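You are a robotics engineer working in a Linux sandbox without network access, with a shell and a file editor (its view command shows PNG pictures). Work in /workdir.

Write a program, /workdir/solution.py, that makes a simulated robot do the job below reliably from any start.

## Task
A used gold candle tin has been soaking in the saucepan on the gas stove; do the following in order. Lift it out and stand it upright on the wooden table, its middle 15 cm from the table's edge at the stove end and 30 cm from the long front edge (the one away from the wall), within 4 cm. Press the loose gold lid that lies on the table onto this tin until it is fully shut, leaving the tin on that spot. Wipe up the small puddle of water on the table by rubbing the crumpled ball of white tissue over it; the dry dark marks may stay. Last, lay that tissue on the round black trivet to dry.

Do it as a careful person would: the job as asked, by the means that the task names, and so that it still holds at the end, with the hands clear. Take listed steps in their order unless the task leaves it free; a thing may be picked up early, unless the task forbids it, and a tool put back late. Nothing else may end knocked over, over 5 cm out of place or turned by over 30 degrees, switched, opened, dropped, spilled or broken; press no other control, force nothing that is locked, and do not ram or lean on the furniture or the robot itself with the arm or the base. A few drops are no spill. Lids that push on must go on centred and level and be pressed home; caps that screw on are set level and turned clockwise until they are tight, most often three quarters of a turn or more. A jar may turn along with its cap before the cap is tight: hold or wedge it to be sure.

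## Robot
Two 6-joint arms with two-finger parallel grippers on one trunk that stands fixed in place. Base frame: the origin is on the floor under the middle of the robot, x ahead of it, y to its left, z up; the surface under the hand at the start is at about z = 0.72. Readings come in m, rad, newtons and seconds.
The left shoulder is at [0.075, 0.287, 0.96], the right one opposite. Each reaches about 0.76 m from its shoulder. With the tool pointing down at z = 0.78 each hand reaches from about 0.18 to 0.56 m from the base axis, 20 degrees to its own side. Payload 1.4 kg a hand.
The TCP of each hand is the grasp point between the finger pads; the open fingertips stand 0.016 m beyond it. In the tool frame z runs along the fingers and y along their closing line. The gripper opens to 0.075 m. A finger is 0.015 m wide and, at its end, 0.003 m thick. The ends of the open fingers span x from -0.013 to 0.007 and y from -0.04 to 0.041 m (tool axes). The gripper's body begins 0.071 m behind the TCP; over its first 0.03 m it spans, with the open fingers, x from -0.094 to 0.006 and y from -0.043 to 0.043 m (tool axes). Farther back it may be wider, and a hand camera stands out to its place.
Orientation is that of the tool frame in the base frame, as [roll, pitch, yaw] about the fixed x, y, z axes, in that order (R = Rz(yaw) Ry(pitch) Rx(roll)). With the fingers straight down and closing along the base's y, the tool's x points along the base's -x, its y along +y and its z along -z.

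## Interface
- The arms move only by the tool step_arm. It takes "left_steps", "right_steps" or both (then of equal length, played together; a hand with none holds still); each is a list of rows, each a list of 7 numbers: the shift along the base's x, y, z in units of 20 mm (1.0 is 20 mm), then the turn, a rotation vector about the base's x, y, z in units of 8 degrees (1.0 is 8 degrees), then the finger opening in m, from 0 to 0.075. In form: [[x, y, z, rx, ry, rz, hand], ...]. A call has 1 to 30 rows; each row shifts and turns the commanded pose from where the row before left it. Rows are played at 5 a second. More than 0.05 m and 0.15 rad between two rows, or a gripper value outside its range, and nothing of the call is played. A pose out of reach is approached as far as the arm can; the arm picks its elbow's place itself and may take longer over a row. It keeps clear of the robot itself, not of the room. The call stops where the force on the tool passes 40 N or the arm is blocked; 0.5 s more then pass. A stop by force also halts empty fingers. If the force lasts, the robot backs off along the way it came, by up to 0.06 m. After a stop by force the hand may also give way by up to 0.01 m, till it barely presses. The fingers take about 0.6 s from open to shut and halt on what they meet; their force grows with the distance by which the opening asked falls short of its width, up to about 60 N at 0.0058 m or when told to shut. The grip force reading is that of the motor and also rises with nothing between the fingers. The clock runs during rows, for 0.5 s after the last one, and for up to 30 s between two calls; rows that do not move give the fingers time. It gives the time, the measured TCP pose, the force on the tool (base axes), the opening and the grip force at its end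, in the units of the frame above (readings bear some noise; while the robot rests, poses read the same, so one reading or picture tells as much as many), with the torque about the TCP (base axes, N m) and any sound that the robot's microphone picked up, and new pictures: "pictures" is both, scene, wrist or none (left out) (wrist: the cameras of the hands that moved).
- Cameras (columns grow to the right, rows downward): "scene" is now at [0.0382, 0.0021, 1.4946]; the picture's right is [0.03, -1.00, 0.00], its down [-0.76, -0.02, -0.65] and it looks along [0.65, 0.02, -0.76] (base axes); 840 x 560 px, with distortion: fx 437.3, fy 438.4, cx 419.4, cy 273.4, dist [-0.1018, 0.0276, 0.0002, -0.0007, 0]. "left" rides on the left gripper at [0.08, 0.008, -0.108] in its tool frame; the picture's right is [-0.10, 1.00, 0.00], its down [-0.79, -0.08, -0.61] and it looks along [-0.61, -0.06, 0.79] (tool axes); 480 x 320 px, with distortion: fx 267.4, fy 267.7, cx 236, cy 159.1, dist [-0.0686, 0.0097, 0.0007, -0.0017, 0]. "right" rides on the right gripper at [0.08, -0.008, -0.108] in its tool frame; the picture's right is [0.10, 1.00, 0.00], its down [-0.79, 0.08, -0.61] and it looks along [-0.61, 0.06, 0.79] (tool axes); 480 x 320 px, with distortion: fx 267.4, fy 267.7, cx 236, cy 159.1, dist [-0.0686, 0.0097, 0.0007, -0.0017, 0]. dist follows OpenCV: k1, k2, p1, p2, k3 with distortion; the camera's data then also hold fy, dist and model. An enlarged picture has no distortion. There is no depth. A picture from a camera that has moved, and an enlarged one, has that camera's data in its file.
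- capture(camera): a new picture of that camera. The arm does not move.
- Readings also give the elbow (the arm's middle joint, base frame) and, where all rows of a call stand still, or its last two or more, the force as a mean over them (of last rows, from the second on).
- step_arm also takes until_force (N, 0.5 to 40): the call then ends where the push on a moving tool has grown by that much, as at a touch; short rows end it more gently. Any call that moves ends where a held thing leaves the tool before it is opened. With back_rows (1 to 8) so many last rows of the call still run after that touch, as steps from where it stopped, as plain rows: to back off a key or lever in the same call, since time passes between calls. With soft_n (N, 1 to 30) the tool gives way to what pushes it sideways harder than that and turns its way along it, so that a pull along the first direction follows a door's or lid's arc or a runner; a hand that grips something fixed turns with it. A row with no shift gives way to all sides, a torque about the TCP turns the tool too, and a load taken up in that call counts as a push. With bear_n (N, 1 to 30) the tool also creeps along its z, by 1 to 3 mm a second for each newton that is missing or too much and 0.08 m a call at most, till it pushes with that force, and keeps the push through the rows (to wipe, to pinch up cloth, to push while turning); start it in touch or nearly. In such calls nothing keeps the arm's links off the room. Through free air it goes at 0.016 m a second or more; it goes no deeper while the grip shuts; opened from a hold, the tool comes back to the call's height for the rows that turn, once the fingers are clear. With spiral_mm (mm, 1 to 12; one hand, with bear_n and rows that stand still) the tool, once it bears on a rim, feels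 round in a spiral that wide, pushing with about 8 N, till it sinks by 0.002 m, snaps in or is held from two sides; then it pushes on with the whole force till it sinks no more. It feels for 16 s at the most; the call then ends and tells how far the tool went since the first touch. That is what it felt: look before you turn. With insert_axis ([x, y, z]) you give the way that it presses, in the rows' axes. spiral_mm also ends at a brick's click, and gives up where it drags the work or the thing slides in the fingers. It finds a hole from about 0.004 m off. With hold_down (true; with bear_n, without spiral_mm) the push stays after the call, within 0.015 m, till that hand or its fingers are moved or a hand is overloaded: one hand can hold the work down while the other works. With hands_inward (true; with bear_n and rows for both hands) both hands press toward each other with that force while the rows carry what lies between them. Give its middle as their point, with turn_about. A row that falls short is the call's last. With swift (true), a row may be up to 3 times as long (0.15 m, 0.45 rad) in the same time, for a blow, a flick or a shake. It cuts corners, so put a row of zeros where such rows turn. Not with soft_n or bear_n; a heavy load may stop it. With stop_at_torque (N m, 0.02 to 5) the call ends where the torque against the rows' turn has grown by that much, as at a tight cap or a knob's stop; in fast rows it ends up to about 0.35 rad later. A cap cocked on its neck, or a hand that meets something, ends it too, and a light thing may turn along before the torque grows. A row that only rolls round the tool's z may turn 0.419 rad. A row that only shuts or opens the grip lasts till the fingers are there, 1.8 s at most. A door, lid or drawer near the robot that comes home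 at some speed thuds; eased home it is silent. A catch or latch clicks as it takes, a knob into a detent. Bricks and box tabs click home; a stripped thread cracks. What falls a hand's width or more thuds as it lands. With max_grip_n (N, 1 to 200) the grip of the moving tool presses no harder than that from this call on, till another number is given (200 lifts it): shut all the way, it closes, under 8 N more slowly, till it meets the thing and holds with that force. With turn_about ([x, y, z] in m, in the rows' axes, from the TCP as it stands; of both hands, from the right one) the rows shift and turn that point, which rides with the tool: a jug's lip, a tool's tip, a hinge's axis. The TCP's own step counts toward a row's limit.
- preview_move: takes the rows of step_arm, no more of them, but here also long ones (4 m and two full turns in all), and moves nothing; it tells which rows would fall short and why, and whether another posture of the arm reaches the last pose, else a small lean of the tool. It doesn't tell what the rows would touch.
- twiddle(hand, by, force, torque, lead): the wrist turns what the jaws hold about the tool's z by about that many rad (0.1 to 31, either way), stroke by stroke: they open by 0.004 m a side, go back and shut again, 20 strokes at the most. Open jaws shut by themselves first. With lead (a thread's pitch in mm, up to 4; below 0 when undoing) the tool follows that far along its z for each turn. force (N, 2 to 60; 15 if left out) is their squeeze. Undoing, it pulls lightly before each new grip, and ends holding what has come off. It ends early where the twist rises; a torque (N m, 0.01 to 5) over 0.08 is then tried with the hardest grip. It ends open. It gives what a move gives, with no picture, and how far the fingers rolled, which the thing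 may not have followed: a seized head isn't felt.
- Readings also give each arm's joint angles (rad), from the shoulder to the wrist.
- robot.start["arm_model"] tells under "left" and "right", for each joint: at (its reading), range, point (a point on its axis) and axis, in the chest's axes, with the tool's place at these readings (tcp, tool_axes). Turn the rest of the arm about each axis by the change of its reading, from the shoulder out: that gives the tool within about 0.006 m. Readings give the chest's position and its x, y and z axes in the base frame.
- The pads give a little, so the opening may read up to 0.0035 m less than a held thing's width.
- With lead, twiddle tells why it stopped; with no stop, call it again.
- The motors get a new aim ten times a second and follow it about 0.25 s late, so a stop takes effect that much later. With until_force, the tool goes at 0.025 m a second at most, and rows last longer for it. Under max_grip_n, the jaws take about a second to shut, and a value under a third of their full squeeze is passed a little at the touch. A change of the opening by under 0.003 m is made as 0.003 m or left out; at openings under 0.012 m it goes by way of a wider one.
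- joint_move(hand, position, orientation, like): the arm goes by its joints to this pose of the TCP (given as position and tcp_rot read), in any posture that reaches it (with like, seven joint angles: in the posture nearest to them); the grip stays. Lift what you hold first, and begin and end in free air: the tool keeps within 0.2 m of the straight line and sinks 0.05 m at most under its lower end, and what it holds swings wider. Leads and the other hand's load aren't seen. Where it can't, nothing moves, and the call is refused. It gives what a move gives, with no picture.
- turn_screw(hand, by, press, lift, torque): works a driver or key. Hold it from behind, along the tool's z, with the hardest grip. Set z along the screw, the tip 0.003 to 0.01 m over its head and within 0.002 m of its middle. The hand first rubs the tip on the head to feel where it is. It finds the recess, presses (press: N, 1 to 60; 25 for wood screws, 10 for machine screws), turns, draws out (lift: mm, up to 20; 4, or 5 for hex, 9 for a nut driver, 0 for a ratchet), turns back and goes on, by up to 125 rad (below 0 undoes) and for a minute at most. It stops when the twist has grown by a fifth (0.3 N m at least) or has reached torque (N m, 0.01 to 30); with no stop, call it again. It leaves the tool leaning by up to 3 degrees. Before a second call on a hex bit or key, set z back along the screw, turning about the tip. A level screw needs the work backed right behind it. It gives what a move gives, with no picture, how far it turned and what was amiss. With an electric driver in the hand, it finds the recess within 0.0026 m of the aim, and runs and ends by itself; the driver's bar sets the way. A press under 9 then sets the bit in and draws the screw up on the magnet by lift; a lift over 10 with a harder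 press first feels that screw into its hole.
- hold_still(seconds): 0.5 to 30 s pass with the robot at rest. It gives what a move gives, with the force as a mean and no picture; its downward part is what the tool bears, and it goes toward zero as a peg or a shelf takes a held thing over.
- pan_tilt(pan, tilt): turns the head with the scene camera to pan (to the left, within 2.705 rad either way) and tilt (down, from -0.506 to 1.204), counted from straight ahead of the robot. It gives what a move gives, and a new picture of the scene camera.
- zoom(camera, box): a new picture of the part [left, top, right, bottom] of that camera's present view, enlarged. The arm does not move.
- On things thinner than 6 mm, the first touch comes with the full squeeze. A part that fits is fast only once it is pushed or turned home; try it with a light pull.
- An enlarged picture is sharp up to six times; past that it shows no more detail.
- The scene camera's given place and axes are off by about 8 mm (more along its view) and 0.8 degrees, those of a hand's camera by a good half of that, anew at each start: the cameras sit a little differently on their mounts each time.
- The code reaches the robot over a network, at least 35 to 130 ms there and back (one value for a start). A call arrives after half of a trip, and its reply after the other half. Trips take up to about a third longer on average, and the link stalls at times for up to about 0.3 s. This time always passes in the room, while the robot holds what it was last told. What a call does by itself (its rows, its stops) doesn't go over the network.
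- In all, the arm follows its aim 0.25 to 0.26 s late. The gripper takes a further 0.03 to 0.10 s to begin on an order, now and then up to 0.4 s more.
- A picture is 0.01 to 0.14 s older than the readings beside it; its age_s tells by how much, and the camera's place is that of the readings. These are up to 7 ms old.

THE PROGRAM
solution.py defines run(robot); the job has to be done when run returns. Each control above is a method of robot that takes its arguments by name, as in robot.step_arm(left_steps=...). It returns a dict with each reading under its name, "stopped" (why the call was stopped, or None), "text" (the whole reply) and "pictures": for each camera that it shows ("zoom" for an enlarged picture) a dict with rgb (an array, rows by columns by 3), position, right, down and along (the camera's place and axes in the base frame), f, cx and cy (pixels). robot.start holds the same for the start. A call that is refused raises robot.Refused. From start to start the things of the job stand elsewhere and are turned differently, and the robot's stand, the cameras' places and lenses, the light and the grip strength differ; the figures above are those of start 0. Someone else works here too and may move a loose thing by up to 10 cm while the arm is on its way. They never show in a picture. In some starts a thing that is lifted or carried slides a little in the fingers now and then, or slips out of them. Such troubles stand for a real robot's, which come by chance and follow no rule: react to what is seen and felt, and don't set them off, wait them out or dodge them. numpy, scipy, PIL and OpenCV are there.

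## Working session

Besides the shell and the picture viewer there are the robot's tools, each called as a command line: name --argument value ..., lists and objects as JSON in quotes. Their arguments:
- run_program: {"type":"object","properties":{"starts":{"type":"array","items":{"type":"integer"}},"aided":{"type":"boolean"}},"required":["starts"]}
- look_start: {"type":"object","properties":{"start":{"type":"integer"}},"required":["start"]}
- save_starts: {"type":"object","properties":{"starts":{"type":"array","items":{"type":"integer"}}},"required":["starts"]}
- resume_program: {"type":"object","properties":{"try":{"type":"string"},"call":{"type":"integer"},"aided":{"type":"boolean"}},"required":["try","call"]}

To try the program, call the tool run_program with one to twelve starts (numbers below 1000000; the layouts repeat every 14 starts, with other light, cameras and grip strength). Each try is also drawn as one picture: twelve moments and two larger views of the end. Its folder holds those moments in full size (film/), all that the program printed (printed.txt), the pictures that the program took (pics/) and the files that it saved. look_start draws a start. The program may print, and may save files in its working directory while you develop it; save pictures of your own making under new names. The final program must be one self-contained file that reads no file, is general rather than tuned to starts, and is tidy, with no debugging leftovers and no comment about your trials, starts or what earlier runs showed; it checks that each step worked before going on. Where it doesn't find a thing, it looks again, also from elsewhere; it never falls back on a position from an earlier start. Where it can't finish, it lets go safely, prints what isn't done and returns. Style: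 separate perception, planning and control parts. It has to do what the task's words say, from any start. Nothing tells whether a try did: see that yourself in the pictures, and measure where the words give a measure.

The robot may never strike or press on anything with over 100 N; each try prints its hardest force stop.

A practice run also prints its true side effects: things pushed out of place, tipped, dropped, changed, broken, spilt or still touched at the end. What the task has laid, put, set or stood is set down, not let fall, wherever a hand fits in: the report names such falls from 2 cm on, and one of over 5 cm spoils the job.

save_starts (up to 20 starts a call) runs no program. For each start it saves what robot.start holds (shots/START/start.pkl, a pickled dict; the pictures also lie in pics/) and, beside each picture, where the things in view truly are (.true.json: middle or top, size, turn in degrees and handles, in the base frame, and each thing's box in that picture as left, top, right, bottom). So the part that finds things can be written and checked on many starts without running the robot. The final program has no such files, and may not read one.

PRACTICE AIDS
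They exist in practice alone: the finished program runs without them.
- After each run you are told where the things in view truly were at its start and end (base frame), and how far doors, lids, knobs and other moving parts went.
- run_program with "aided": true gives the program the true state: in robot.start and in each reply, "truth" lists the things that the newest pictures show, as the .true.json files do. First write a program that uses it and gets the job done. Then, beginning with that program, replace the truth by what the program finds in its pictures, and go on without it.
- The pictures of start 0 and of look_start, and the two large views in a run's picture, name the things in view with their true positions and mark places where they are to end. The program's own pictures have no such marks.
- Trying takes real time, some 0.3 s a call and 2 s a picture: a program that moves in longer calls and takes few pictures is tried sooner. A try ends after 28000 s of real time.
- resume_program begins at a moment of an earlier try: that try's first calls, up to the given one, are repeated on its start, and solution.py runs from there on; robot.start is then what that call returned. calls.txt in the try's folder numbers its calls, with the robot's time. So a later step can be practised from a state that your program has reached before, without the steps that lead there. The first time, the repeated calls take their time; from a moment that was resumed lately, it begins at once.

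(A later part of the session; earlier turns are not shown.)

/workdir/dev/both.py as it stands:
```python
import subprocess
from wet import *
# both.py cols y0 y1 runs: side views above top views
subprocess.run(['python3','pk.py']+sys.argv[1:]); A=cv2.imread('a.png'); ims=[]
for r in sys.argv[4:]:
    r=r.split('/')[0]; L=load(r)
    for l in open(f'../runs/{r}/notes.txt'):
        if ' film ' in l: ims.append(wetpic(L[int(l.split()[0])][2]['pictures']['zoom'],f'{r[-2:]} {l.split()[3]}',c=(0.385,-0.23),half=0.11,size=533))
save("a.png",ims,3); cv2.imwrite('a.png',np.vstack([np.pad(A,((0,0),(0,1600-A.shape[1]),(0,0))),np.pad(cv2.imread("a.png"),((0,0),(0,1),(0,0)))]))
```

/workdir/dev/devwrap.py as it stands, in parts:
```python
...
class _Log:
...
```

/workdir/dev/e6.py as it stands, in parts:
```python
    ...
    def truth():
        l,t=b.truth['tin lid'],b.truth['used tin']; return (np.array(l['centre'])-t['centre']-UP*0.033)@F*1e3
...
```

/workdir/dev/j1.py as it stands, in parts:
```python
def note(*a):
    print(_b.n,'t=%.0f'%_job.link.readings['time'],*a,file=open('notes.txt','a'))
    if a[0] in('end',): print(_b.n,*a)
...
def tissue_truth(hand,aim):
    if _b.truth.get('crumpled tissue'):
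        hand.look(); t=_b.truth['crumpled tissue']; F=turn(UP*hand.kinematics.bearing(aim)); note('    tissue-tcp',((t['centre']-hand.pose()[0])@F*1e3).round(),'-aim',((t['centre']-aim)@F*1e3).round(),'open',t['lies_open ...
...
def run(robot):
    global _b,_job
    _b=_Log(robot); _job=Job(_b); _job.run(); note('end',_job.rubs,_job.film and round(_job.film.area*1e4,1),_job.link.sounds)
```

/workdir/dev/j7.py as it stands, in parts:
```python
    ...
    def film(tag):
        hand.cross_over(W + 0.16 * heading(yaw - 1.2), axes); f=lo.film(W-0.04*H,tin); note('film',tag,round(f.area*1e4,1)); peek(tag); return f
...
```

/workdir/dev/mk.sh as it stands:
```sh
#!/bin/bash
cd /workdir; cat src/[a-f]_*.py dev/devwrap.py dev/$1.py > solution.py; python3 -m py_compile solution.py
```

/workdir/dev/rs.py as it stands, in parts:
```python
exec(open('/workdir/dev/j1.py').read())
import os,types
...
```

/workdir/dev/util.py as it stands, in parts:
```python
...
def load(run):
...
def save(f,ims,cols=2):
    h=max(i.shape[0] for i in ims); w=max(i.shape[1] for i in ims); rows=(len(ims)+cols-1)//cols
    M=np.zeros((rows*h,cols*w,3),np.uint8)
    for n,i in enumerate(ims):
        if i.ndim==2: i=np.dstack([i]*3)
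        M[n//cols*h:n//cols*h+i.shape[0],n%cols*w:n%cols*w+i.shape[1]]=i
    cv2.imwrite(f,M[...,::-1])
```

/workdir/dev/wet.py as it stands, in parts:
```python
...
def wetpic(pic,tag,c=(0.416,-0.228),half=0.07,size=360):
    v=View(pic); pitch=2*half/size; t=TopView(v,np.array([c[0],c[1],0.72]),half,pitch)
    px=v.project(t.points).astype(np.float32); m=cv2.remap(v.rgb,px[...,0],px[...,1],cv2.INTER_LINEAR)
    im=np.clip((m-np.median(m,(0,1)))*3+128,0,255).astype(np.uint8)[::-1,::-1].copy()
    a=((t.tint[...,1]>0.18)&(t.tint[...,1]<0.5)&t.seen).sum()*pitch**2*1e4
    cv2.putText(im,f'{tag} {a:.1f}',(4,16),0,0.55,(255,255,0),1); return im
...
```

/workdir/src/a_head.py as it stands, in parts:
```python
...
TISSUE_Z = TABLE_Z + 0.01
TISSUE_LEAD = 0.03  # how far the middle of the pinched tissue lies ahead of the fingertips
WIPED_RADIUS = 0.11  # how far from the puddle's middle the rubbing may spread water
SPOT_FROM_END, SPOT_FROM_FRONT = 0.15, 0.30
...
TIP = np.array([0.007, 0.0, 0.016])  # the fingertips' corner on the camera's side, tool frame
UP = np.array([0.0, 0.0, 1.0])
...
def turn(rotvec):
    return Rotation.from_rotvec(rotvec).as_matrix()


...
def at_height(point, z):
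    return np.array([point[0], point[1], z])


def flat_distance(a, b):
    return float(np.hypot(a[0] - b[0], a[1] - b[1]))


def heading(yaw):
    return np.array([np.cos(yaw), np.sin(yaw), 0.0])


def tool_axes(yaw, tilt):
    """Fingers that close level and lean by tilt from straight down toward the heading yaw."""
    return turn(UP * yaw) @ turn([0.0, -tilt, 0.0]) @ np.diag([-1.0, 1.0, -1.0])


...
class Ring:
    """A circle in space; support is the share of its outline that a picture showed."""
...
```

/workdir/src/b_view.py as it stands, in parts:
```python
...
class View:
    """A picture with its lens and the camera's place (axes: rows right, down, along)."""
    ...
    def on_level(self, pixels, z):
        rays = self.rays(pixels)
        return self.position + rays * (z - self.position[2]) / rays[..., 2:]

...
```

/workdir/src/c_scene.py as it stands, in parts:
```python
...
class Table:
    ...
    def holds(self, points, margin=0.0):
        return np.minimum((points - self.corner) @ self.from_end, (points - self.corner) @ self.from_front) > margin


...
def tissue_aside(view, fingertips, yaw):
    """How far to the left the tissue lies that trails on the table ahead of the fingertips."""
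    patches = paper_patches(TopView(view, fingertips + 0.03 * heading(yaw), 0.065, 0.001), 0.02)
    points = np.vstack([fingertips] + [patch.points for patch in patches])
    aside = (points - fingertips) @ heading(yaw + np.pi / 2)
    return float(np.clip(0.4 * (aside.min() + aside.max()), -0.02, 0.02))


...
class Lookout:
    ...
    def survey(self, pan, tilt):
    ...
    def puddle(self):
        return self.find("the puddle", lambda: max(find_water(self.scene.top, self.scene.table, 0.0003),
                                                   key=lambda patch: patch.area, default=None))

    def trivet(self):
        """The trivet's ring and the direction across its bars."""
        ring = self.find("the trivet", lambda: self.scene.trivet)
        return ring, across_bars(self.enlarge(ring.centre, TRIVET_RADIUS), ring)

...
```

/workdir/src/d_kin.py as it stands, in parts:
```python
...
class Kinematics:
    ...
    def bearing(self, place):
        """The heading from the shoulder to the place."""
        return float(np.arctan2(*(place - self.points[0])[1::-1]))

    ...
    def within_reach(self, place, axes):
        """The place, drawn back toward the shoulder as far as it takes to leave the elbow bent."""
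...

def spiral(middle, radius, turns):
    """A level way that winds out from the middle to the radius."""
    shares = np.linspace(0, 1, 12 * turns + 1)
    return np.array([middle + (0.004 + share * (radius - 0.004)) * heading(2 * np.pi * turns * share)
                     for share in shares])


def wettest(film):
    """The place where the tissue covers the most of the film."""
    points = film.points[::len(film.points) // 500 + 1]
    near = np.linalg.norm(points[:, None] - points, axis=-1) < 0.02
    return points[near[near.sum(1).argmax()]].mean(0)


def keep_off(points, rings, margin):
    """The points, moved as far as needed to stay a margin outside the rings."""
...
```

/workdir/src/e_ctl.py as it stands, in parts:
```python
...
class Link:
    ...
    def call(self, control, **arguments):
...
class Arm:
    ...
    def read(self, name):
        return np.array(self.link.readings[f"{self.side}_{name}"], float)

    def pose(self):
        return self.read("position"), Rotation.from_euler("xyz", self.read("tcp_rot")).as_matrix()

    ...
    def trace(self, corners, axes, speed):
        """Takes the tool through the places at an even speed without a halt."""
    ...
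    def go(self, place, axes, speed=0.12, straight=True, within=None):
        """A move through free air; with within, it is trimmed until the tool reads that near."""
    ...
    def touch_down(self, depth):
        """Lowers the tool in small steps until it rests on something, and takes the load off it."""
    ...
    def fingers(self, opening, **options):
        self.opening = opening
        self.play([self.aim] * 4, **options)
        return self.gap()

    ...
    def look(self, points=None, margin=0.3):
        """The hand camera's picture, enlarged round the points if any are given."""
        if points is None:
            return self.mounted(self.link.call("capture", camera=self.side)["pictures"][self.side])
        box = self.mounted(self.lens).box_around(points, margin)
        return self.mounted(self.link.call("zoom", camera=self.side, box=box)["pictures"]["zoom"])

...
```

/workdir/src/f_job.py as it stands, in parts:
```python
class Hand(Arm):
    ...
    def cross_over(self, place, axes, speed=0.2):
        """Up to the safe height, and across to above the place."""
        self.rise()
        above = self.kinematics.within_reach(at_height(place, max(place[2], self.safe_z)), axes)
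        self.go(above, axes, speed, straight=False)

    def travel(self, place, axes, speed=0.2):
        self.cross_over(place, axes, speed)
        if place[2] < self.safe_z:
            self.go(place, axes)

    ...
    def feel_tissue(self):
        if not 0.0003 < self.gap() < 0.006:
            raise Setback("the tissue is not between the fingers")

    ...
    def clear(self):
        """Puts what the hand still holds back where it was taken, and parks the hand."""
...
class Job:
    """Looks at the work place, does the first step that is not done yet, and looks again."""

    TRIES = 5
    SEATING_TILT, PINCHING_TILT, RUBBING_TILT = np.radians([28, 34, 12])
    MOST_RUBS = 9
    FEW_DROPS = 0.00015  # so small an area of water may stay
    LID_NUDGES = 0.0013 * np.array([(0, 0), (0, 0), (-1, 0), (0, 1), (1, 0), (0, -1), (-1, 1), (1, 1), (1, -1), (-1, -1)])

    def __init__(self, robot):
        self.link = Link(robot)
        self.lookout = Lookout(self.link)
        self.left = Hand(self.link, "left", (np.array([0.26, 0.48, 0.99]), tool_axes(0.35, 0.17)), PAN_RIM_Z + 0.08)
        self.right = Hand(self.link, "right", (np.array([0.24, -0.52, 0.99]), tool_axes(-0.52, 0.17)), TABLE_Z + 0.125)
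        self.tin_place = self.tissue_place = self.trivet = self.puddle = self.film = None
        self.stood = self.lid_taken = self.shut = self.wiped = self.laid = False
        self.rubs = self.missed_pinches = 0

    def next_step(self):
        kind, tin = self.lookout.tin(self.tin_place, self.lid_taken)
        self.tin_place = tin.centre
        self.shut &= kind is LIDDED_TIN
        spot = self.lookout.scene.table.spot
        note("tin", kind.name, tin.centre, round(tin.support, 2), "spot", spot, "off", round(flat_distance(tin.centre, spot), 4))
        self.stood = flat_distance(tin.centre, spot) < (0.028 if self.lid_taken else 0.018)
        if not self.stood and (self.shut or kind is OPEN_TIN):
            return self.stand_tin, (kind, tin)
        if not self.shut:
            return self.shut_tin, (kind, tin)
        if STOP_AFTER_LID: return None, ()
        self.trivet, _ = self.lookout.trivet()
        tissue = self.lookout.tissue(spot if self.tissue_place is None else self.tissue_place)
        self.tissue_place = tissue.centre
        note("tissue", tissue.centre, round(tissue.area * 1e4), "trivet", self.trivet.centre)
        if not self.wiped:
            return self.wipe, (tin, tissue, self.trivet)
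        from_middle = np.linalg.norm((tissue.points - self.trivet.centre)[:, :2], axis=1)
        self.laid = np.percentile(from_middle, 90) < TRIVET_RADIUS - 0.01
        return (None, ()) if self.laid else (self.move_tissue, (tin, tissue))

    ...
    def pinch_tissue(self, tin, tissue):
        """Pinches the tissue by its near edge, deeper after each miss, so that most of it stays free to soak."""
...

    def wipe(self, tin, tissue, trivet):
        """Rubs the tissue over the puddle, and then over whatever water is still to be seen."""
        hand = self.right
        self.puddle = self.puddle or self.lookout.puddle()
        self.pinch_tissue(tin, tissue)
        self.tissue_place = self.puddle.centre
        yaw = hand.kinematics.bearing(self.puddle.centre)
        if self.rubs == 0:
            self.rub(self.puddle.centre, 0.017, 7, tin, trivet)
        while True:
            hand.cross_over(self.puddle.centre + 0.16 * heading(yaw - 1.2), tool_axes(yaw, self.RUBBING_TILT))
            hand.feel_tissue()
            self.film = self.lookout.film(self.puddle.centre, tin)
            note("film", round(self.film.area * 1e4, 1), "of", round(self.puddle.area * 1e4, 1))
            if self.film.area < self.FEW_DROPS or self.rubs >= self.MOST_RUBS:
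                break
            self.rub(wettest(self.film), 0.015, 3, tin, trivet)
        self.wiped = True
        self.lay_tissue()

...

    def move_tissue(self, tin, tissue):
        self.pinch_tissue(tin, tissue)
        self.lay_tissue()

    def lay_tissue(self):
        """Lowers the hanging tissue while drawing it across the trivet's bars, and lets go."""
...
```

View /workdir/dev/a.png

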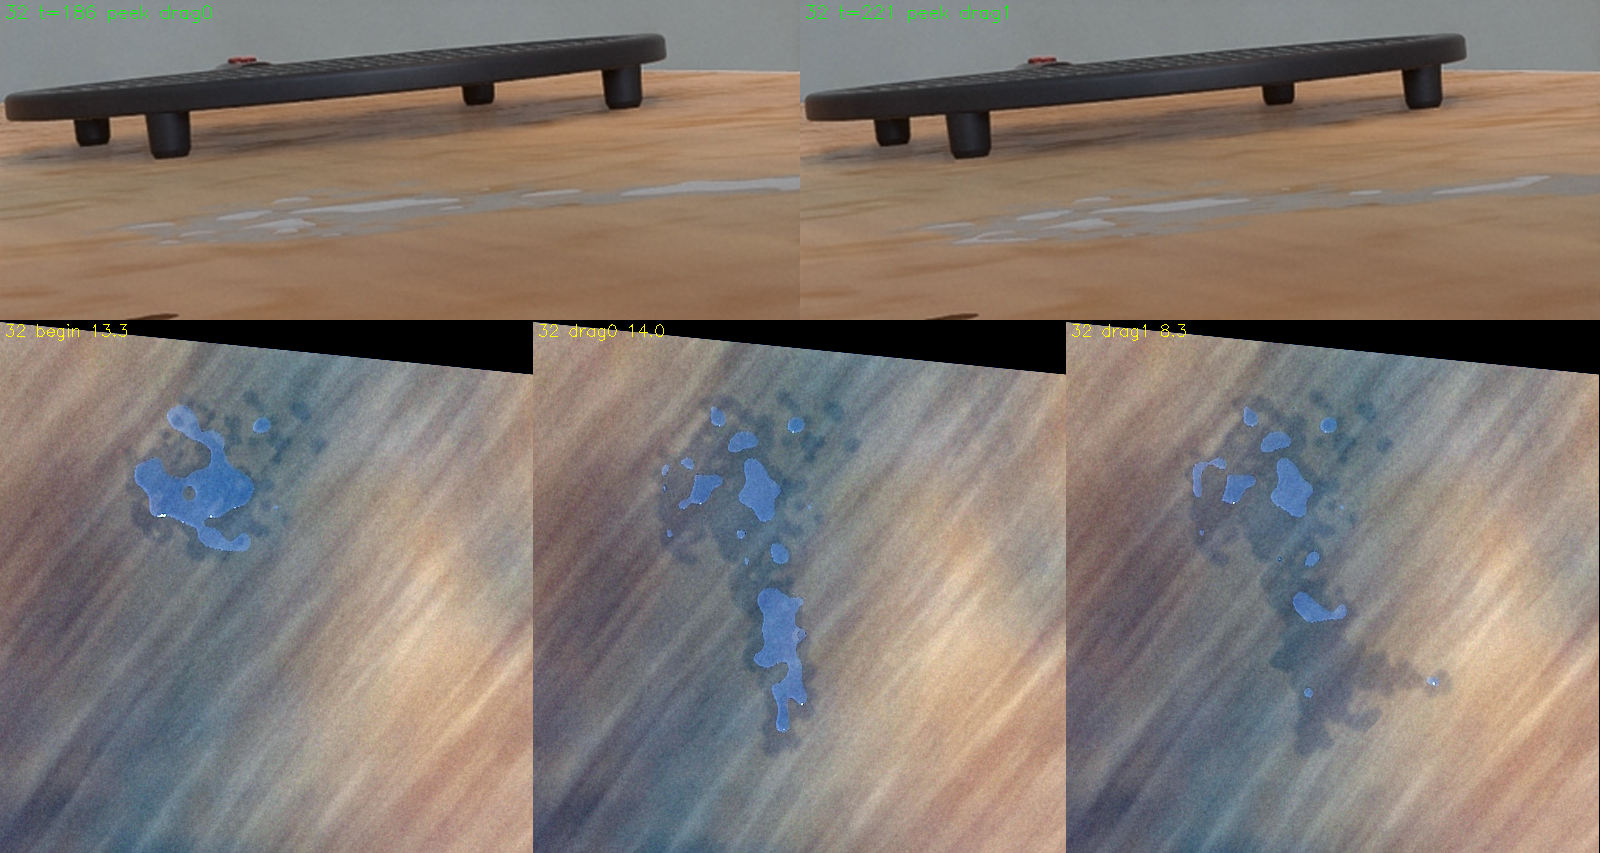

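```bash
cd /workdir; python3 - <<'EOF'
s=open('src/f_job.py').read()
i=s.index("    def wipe(self"); j=s.index("    def move_tissue")
s=s[:i]+'''    def wipe(self, tin, tissue):
        """Soaks the puddle up in slow circles, then strokes away whatever water is still to be seen."""
        hand, table = self.right, self.lookout.scene.table
        self.puddle = self.puddle or self.lookout.puddle()
        self.pinch_tissue(tin, tissue)
        middle = self.tissue_place = self.puddle.centre
        yaw = hand.kinematics.bearing(middle)
        if not self.rubbed:
            rub = self.drape(middle, yaw, tin)
            for inner, outer, turns, speed in SOAK: rub(spiral(middle, inner, outer, turns), speed)
            rub(stroke(self.rubbed[-1][-1], yaw, self.rubbed, table, [tin, self.trivet]), self.STROKE_SPEED)
        while True:
            hand.cross_over(middle + 0.2 * heading(yaw - 1.1), tool_axes(yaw, self.RUBBING_TILT))
            hand.feel_tissue()
            self.film = self.lookout.film(middle, tin)
            note("film", round(self.film.area * 1e4, 1), "of", round(self.puddle.area * 1e4, 1))
            if self.film.area < self.FEW_DROPS or len(self.rubbed) >= self.MOST_RUBS:
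                break
            water = wettest(self.film)
            rub = self.drape(water, yaw, tin)
            self.link.call("hold_still", seconds=3)
            rub(stroke(water, yaw, self.rubbed, table, [tin, self.trivet]), self.STROKE_SPEED)
        self.wiped = True
        self.lay_tissue()

    def drape(self, water, yaw, tin):
        """Lays the held tissue on the place; gives a function that rubs it along a way at a speed."""
        hand = self.right
        axes, ahead = tool_axes(yaw, self.RUBBING_TILT), heading(yaw)
        lead = TISSUE_LEAD * ahead

        def tool_places(way):
            fingertips = keep_off(keep_off(np.atleast_2d(way) - lead, [self.trivet], 0.02), [tin], 0.05)
            return fingertips + hand.offset - axes @ TIP

        def rub(way, speed):
            note("  rub", ((way[0] - self.puddle.centre) * 1e3).round(), ((way[-1] - self.puddle.centre) * 1e3).round(), "lead", (lead @ turn(UP * yaw) * 1e3).round(), "offset", hand.offset)
            hand.trace(tool_places(way) + 0.001 * UP, axes, speed)
            tissue_truth(hand, way[-1] + hand.offset)
            hand.origin = hand.pose()
            hand.feel_tissue()
            self.rubbed.append(way)

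        start = tool_places(water)[0]
        hand.travel(hand.kinematics.within_reach(start + 0.06 * UP + 0.035 * ahead, axes), axes)
        hand.feel_tissue()
        hand.go(start + (0.003 if self.rubbed else 0.008) * UP, axes, 0.04)
        if not self.rubbed:
            hand.touch_down(0.03)
            hand.offset[2] += hand.pose()[0][2] - start[2]
        fingertips = at_height(start + axes @ TIP, TISSUE_Z + hand.offset[2])
        lead = lead + tissue_aside(hand.look(), fingertips, yaw) * heading(yaw + np.pi / 2)
        tissue_truth(hand, water + hand.offset)
        return rub

'''+s[j:]
s=s.replace("return self.wipe, (tin, tissue, self.trivet)","return self.wipe, (tin, tissue)")
s=s.replace("        self.rubs = self.missed_pinches = 0\n","        self.missed_pinches = 0\n        self.rubbed = []\n")
s=s.replace("    MOST_RUBS = 9\n","    MOST_RUBS = 8\n    STROKE_SPEED = 0.004  # water follows the tissue only when it is drawn this slowly\n")
s=s.replace("FEW_DROPS = 0.00015","FEW_DROPS = 0.00008")
open('src/f_job.py','w').write(s)
s=open('src/d_kin.py').read()
i=s.index("def spiral("); j=s.index("def wettest")
s=s[:i]+'''def spiral(middle, inner, outer, turns):
    """A level way that winds round the middle from one radius to another."""
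    shares = np.linspace(0, 1, 12 * turns + 1)
    return np.array([middle + (inner + share * (outer - inner)) * heading(2 * np.pi * turns * share)
                     for share in shares])


def stroke(start, yaw, rubbed, table, rings, length=0.075):
    """A straight way from the start onto wood that is not rubbed yet, on which the tissue trails the fingers."""
    def merit(way):
        fresh = np.linalg.norm(way[:, None] - np.vstack(rubbed), axis=-1).min(1)
        room = min(flat_distance(way[-1], ring.centre) - ring.radius for ring in rings)
        return np.minimum(fresh, 0.05).mean() + min(room - 0.06, 0.0) - 0.1 * ~table.holds(way[-1], 0.06)

    steps = np.linspace(0, length, 10)[:, None]
    return max((start - steps * heading(yaw + swing) for swing in np.radians(np.arange(-80, 81, 10))), key=merit)


'''+s[j:]
open('src/d_kin.py','w').write(s)
s=open('src/a_head.py').read()
s=s.replace("WIPED_RADIUS = 0.11","WIPED_RADIUS = 0.13")
open('src/a_head.py','w').write(s)
s=open('dev/j1.py').read()
s=s.replace("_job.rubs","len(_job.rubbed)")
open('dev/j1.py','w').write(s)
EOF
cat > dev/j8.py <<'EOF'
exec(open('/workdir/dev/j1.py').read())
import os
def run(robot):
    global _b,_job,SOAK
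    _b=_Log(robot); job=_job=Job(_b); start=int(os.getcwd().split('start')[-1])
    hand=job.right; job.left.clear(); hand.clear(); lo=job.lookout; lo.survey(*lo.HEAD_POSES[0])
    tissue=lo.tissue(lo.scene.table.spot); job.trivet,_=lo.trivet()
    hand.offset=at_height(np.array(_b.truth['crumpled tissue']['centre'])-tissue.centre,-0.006)
    tin=Ring(lo.scene.table.spot+0.056*UP,UP,0.036)
    SOAK=[(0.004,0.008,3,0.006),(0.008,0.018,3,0.008)] if start==32 else [(0.004,0.017,7,0.015)]
    job.lay_tissue=lambda:None
    job.wipe(tin,tissue)
EOF
dev/mk.sh j8; sed -i 's/c=(0.385,-0.23),half=0.11,size=533/c=(0.41,-0.23),half=0.11,size=400/' dev/both.py
cat > dev/fl.py <<'EOF'
from wet import *
# fl.py cols runs...
cols=int(sys.argv[1]); ims=[]
for r in sys.argv[2:]:
    r,_,sel=r.partition('/'); L=load(r); ls=[l for l in open(f'../runs/{r}/notes.txt') if ' film ' in l]
    for l in [ls[int(k)] for k in sel.split(',')] if sel else ls:
        p=L[int(l.split()[0])][2]['pictures']['zoom']; v=View(p)
        ims.append(wetpic(p,f'{r[-3:]} {l.split()[1]} {l.split()[3]}',c=v.on_level(v.size/2,.72)+[0.01,0,0],half=0.125,size=1600//cols))
    if not sel: ims+=[ims[0]*0]*(-len(ims)%cols)
save('a.png',ims,cols)
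EOF
```

```text
(no output)
```

run_program --starts '[32,18]' --aided true

```text
start 32: the program ran to its end; ended at 341 s after 125 calls; force stops 0; side effects: tissue wad is still touched; picture: runs/038_start32/film.png
truly, at the start (base frame, m): used tin middle [0.389, 0.233, 0.775], turned -45.0 degrees; table middle top [0.601, -0.177, 0.72], turned -45.0 degrees; crumpled tissue middle [0.658, -0.157, 0.729], its own corners [[0.613, -0.15, 0.726], [0.663, -0.19, 0.72], [0.699, -0.158, 0.72], [0.656, -0.124, 0.721]], 61% lying open; trivet top [0.6, -0.442, 0.738], turned -18.0 degrees; saucepan middle [0.431, 0.176, 0.785], turned -57.0 degrees; gas knob middle [0.272, 0.213, 0.644], turned to -0.0 degrees (shut 0.0, open -120.0); tin lid middle [0.58, -0.042, 0.726], turned -45.0 degrees
truly, at the end (base frame, m): used tin middle [0.389, 0.233, 0.775], turned -45.0 degrees; table middle top [0.601, -0.177, 0.72], turned -45.0 degrees; crumpled tissue middle [0.557, -0.379, 0.81], its own corners [[0.543, -0.384, 0.84], [0.554, -0.37, 0.79], [0.576, -0.374, 0.777], [0.558, -0.363, 0.824]], 16% lying open; trivet top [0.6, -0.442, 0.738], turned -18.0 degrees; trivet middle [0.6, -0.442, 0.729], turned -18.0 degrees; tin lid middle [0.58, -0.042, 0.726], turned -45.0 degrees; saucepan middle [0.431, 0.176, 0.785], turned -57.0 degrees; scale power button middle [0.842, -0.195, 0.744], slid to -0.0 (shut 0.0, open 0.001); lighter middle [0.69, -0.062, 0.726], turned -15.0 degrees; probe thermometer middle [0.847, -0.704, 0.728], turned -44.0 degrees; paper tissue middle [0.921, -0.334, 0.72], its own corners [[0.86, -0.375, 0.72], [0.958, -0.396, 0.72], [0.981, -0.293, 0.72], [0.883, -0.271, 0.72]], 100% lying open; notebook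 cover middle [0.939, -0.39, 0.726], turned to -0.0 degrees (shut 0.0, open 178.0); notebook middle [0.939, -0.39, 0.723], turned -30.0 degrees; gas knob middle [0.272, 0.213, 0.644], turned to -0.0 degrees (shut 0.0, open -120.0); wooden stick middle [0.835, -0.08, 0.765], turned -63.0 degrees; kitchen scale middle [0.87, -0.136, 0.741], turned -38.0 degrees
truly, parts that move: gas knob turns from 0 (shut) to -120 (open) degrees: -0 at the start, -0 to -0 on the way, -0 at the end; scale power button slides from 0 (shut) to 1 (open) mm: -0 at the start, -0 to -0 on the way, -0 at the end; notebook cover turns from 0 (shut) to 178 (open) degrees: -0 at the start, -0 to -0 on the way, -0 at the end

start 18: the program ran to its end; ended at 354 s after 134 calls; force stops 0; side effects: tissue wad is still touched; picture: runs/038_start18/film.png
truly, at the start (base frame, m): used tin middle [0.389, 0.234, 0.775], turned -45.0 degrees; table middle top [0.601, -0.177, 0.72], turned -45.0 degrees; crumpled tissue middle [0.658, -0.156, 0.729], its own corners [[0.613, -0.15, 0.726], [0.663, -0.19, 0.72], [0.699, -0.158, 0.72], [0.656, -0.124, 0.721]], 61% lying open; trivet top [0.601, -0.442, 0.738], turned -17.0 degrees; saucepan middle [0.431, 0.176, 0.785], turned -57.0 degrees; gas knob middle [0.272, 0.213, 0.644], turned to -0.0 degrees (shut 0.0, open -120.0); tin lid middle [0.58, -0.042, 0.726], turned -45.0 degrees; pen cap middle [0.623, 0.198, 0.724], turned -108.0 degrees; bottle cap middle [0.691, 0.158, 0.772], turned -37.0 degrees; tin lid middle [0.677, 0.226, 0.769], turned -47.0 degrees; tin lid middle [0.704, 0.104, 0.769], turned -51.0 degrees; fineliner pen middle [0.66, 0.188, 0.724], turned -108.0 degrees; oil bottle middle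 [0.691, 0.158, 0.749], turned -37.0 degrees; candle tin middle [0.677, 0.226, 0.747], turned -47.0 degrees; tin lid middle [0.701, 0.036, 0.751], turned -43.0 degrees; bottle cap middle [0.716, 0.165, 0.772], turned 75.0 degrees
truly, at the end (base frame, m): used tin middle [0.389, 0.234, 0.775], turned -45.0 degrees; table middle top [0.601, -0.177, 0.72], turned -45.0 degrees; crumpled tissue middle [0.561, -0.357, 0.807], its own corners [[0.552, -0.361, 0.84], [0.553, -0.362, 0.796], [0.567, -0.344, 0.77], [0.554, -0.349, 0.821]], 15% lying open; trivet top [0.601, -0.442, 0.738], turned -17.0 degrees; trivet middle [0.601, -0.442, 0.729], turned -17.0 degrees; tin lid middle [0.58, -0.042, 0.726], turned -45.0 degrees; lighter middle [0.69, -0.062, 0.726], turned -15.0 degrees; scale power button middle [0.842, -0.195, 0.744], slid to -0.0 (shut 0.0, open 0.001); scale tare button middle [0.855, -0.205, 0.744], slid to -0.0 (shut 0.0, open 0.001); saucepan middle [0.431, 0.176, 0.785], turned -57.0 degrees; scale light button middle [0.869, -0.216, 0.744], slid to -0.0 (shut 0.0, open 0.001); paper tissue middle [0.921, -0.334, 0.72], its own corners [[0.861, -0.374, 0.72], [0.958, -0.396, 0.72], [0.981, -0.293, 0.72], [0.883, -0.271, 0.72]], 100% lying open; notebook cover middle [0.939, -0.389, 0.726], turned to -0.0 degrees (shut 0.0, open 178.0); notebook middle [0.939, -0.389, 0.723], turned -30.0 degrees; wooden stick middle [0.835, -0.08, 0.765], turned -63.0 degrees; probe thermometer middle [0.847, -0.703, 0.728], turned -44.0 degrees
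truly, parts that move: gas knob turns from 0 (shut) to -120 (open) degrees: -0 at the start, -0 to -0 on the way, -0 at the end; scale power button slides from 0 (shut) to 1 (open) mm: -0 at the start, -0 to -0 on the way, -0 at the end; scale tare button slides from 0 (shut) to 1 (open) mm: -0 at the start, -0 to -0 on the way, -0 at the end; scale light button slides from 0 (shut) to 1 (open) mm: -0 at the start, -0 to -0 on the way, -0 at the end; lighter button slides from 0 (shut) to 4 (open) mm: -0 at the start, -0 to -0 on the way, -0 at the end; notebook cover turns from 0 (shut) to 178 (open) degrees: -0 at the start, -0 to -0 on the way, -0 at the end
```

```bash
cd /workdir/dev; cat ../runs/038_start*/notes.txt | cut -c1-110; python3 fl.py 4 038_start32 038_start18
```

```text
8 t=16 plan [34.     15.4312] edge [-0.0276 -0.0076 -0.    ] offset [ 0.0204 -0.0153 -0.006 ]
11 t=23   tissue seen [-5.5 -2.4]
13 t=24   tissue seen [-4.8 -0.4]
23 t=41   pinched [ 0.6359 -0.164   0.7331] [ 7.8  3.1 -8.1] 0.0016
35 t=58     tissue-tcp [ 30. -18.  -8.] -aim [  4. -20.   9.] open 0.53 z 0.735 0.0016
35 t=58   rub [4. 0. 0.] [17. -0.  0.] lead [ 30. -20.   0.] offset [ 0.0204 -0.0153 -0.0021]
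42 t=94     tissue-tcp [ 32. -12. -13.] -aim [6. 5. 9.] open 0.49 z 0.7399 0.0016
42 t=94   rub [17. -0.  0.] [ 22. -75.   0.] lead [ 30. -20.   0.] offset [ 0.0204 -0.0153 -0.0021]
47 t=117     tissue-tcp [ 27.  23. -12.] -aim [-1. 35. 10.] open 0.49 z 0.7399 0.0016
50 t=121 film 9.1 of 12.0
55 t=128     tissue-tcp [ 35.  10. -12.] -aim [9. 9. 9.] open 0.42 z 0.739 0.0016
56 t=132   rub [ 8. 17. -0.] [-45.  71.  -0.] lead [30. 13.  0.] offset [ 0.0204 -0.0153 -0.0021]
61 t=157     tissue-tcp [ 29. -24. -11.] -aim [ -2. -28.   8.] open 0.43 z 0.7374 0.0016
64 t=162 film 6.0 of 12.0
69 t=168     tissue-tcp [ 35.   9. -11.] -aim [7. 9. 9.] open 0.32 z 0.7383 0.0016
70 t=172   rub [ 15. -18.  -0.] [-39. -70.  -0.] lead [30. 12.  0.] offset [ 0.0204 -0.0153 -0.0021]
75 t=197     tissue-tcp [ 29.  20. -11.] -aim [4. 0. 9.] open 0.31 z 0.7375 0.0016
78 t=202 film 10.3 of 12.0
83 t=208     tissue-tcp [ 36.   5. -11.] -aim [9. 5. 9.] open 0.28 z 0.7376 0.0016
84 t=212   rub [ 3. 19. -0.] [-72.  27.  -0.] lead [30. 10.  0.] offset [ 0.0204 -0.0153 -0.0021]
89 t=237     tissue-tcp [ 35. -11. -10.] -aim [  7. -19.   9.] open 0.29 z 0.737 0.0016
92 t=242 film 6.9 of 12.0
97 t=248     tissue-tcp [ 34.  13. -10.] -aim [ 8. 10. 10.] open 0.29 z 0.7384 0.0016
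98 t=252   rub [ 43. -30.  -0.] [  48. -104.   -0.] lead [30. 11.  0.] offset [ 0.0204 -0.0153 -0.0021]
103 t=276     tissue-tcp [10. 31. -7.] -aim [-6. 11. 11.] open 0.29 z 0.7362 0.0016
106 t=280 film 5.8 of 12.0
111 t=286     tissue-tcp [ 35.   6. -11.] -aim [ 8.  0. 10.] open 0.25 z 0.7393 0.0016
112 t=290   rub [ -3. -63.  -0.] [ -23. -135.   -0.] lead [30. -0.  0.] offset [ 0.0204 -0.0153 -0.0021]
117 t=313     tissue-tcp [ 19.  27. -10.] -aim [-2. 13. 10.] open 0.24 z 0.7377 0.0016
120 t=317 film 7.8 of 12.0
125 t=324     tissue-tcp [ 32.   9. -12.] -aim [6. 2. 9.] open 0.25 z 0.7388 0.0016
126 t=328   rub [ -1. -82.  -0.] [   5. -157.   -0.] lead [30. -0.  0.] offset [ 0.0204 -0.0153 -0.0021]
131 t=350     tissue-tcp [14. 27. -9.] -aim [-7. 15.  9.] open 0.23 z 0.7357 0.0016
134 t=354 film 7.9 of 12.0
8 t=16 plan [34.     13.7791] edge [-0.0284 -0.007  -0.    ] offset [ 0.0128 -0.0004 -0.006 ]
11 t=23   tissue seen [11.1  3.5]
13 t=25   tissue seen [11.8  1.8]
23 t=41   pinched [ 0.633  -0.1575  0.733 ] [ 7.7  2.  -8.2] 0.0019
35 t=58     tissue-tcp [ 29. -21.  -8.] -aim [  3. -20.  10.] open 0.55 z 0.7346 0.0019
35 t=58   rub [4. 0. 0.] [8. 0. 0.] lead [ 30. -20.   0.] offset [ 0.0128 -0.0004 -0.0025]
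40 t=83     tissue-tcp [ 27. -17. -10.] -aim [ 0.  1. 10.] open 0.49 z 0.7365 0.0019
40 t=83   rub [8. 0. 0.] [18.  0.  0.] lead [ 30. -20.   0.] offset [ 0.0128 -0.0004 -0.0025]
47 t=118     tissue-tcp [ 30.  -8. -11.] -aim [ 3. 10. 10.] open 0.49 z 0.7383 0.0019
47 t=118   rub [18.  0.  0.] [ 21. -75.   0.] lead [ 30. -20.   0.] offset [ 0.0128 -0.0004 -0.0025]
52 t=140     tissue-tcp [ 27.  19. -12.] -aim [-8. 32. 11.] open 0.5 z 0.7401 0.0019
55 t=144 film 6.5 of 12.3
60 t=151     tissue-tcp [ 32.   2. -10.] -aim [ 4.  4. 11.] open 0.31 z 0.7379 0.0019
61 t=155   rub [ 8. 18. -0.] [-42.  74.  -0.] lead [30.  5.  0.] offset [ 0.0128 -0.0004 -0.0025]
66 t=178     tissue-tcp [ 22. -27. -10.] -aim [ -2. -27.  10.] open 0.38 z 0.7368 0.0019
69 t=183 film 8.9 of 12.3
74 t=190     tissue-tcp [ 32.   6. -10.] -aim [ 4.  8. 11.] open 0.29 z 0.7382 0.0019
75 t=194   rub [12. 18. -0.] [-63.  29.  -0.] lead [30. 15.  0.] offset [ 0.0128 -0.0004 -0.0025]
80 t=220     tissue-tcp [ 35.  -9. -12.] -aim [  6. -20.  10.] open 0.34 z 0.7389 0.0019
83 t=224 film 6.6 of 12.3
88 t=231     tissue-tcp [ 31.   8. -10.] -aim [ 3.  9. 11.] open 0.24 z 0.7382 0.0019
89 t=235   rub [-25.   4.  -0.] [-89. -35.  -0.] lead [30. 13.  0.] offset [ 0.0128 -0.0004 -0.0025]
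94 t=260     tissue-tcp [ 30.  15. -10.] -aim [ 4.  3. 11.] open 0.24 z 0.7379 0.0019
97 t=265 film 5.0 of 12.3
102 t=272     tissue-tcp [ 32.  12. -10.] -aim [ 5. 12. 10.] open 0.24 z 0.737 0.0019
103 t=275   rub [44. -8. -0.] [ 47. -83.  -0.] lead [30. 12.  0.] offset [ 0.0128 -0.0004 -0.0025]
108 t=300     tissue-tcp [11. 29. -6.] -aim [-14.  12.  12.] open 0.22 z 0.7348 0.0019
111 t=304 film 9.5 of 12.3
116 t=311     tissue-tcp [ 33.  12. -10.] -aim [ 5.  9. 10.] open 0.22 z 0.7369 0.0019
117 t=315   rub [ 43. -35.  -0.] [-30. -51.  -0.] lead [30.  0.  0.] offset [ 0.0128 -0.0004 -0.0025]
122 t=337     tissue-tcp [ 33.   9. -10.] -aim [ 5.  2. 10.] open 0.22 z 0.7369 0.0019
125 t=341 film 11.2 of 12.3
```

View /workdir/dev/a.png

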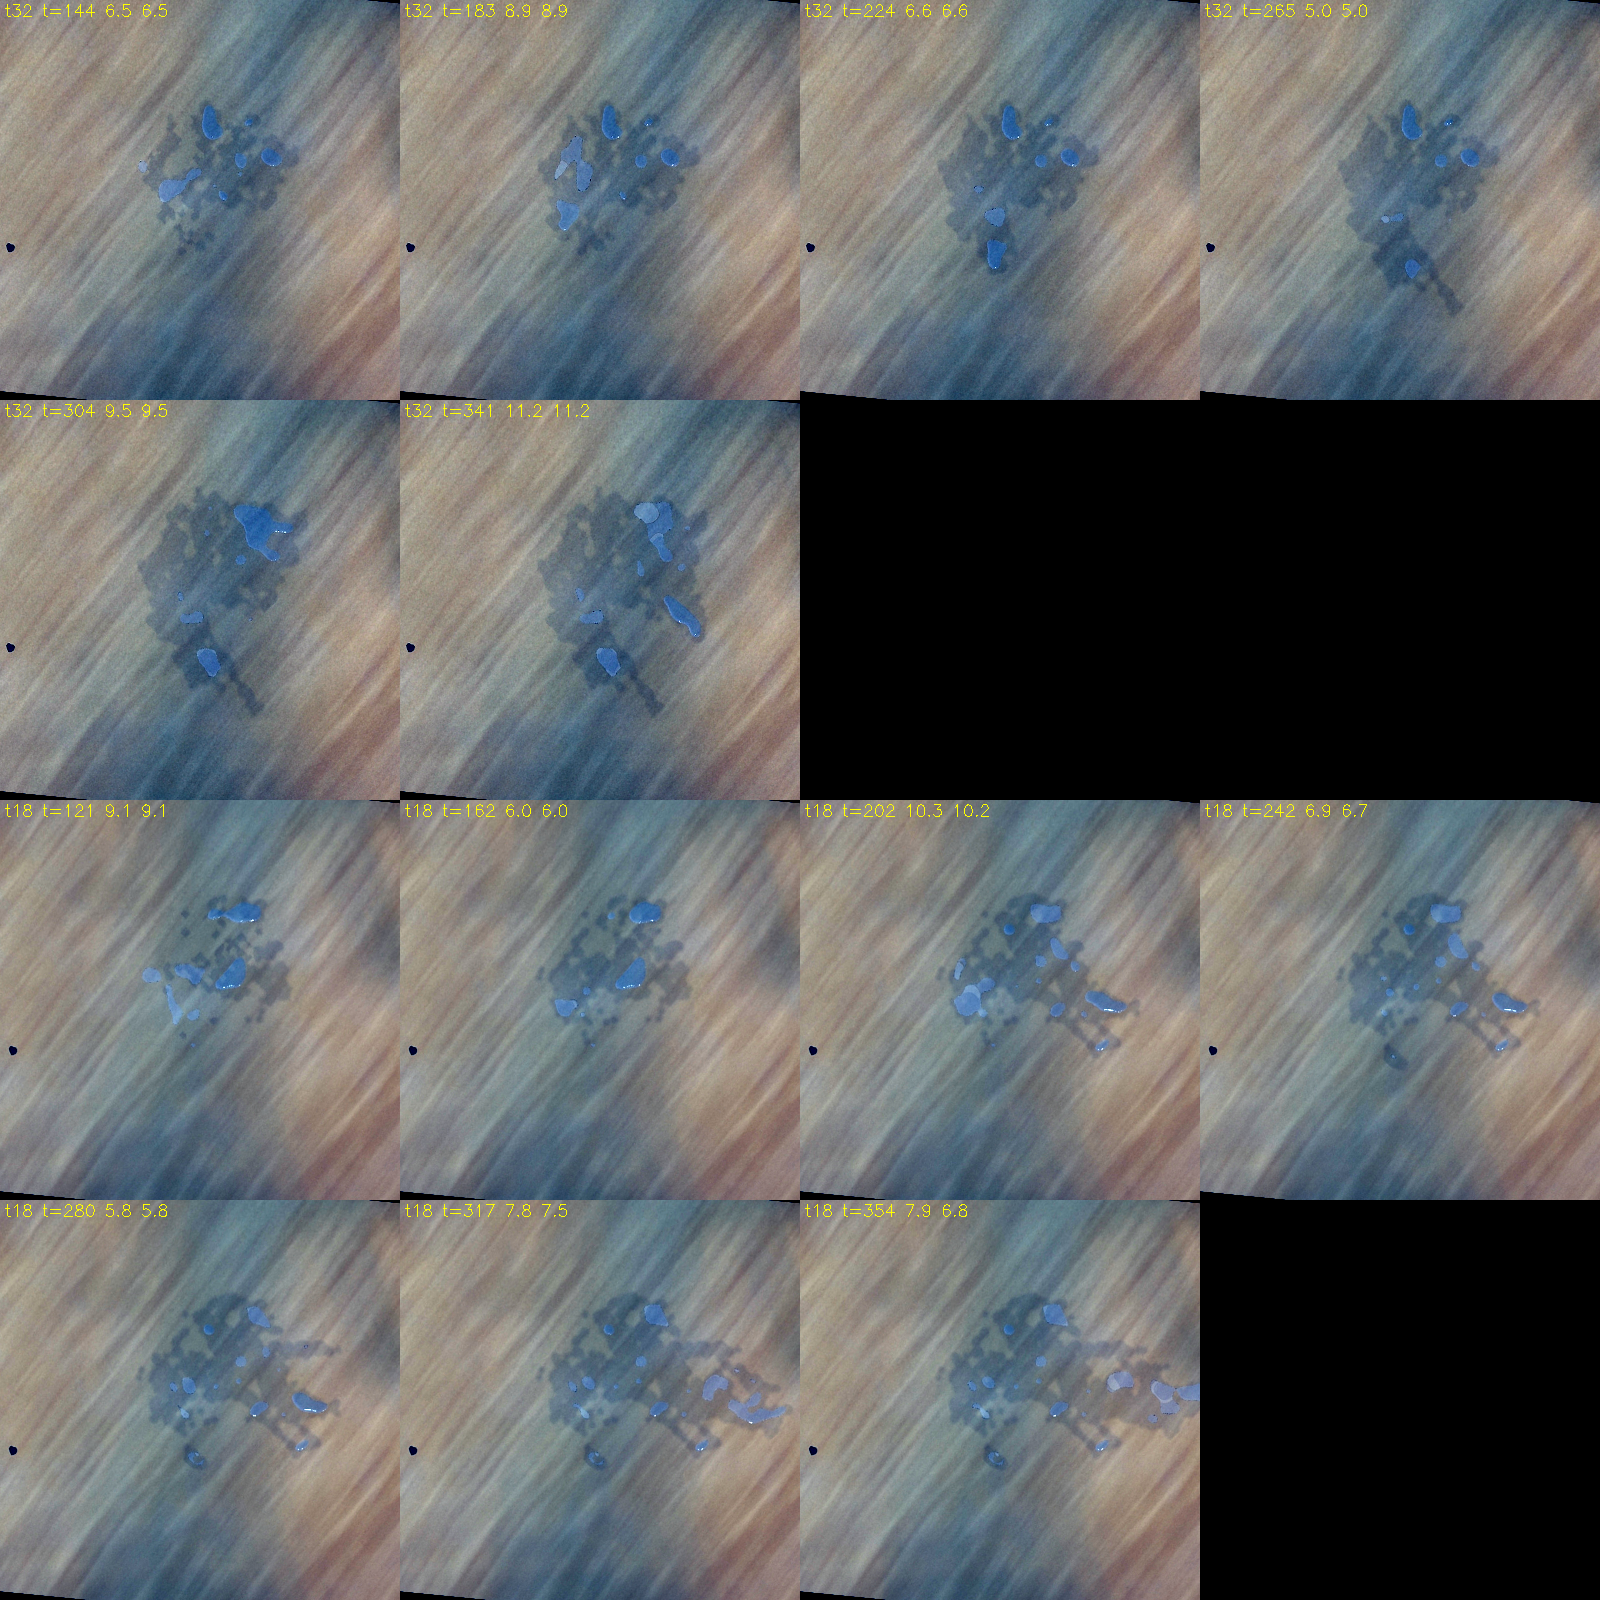

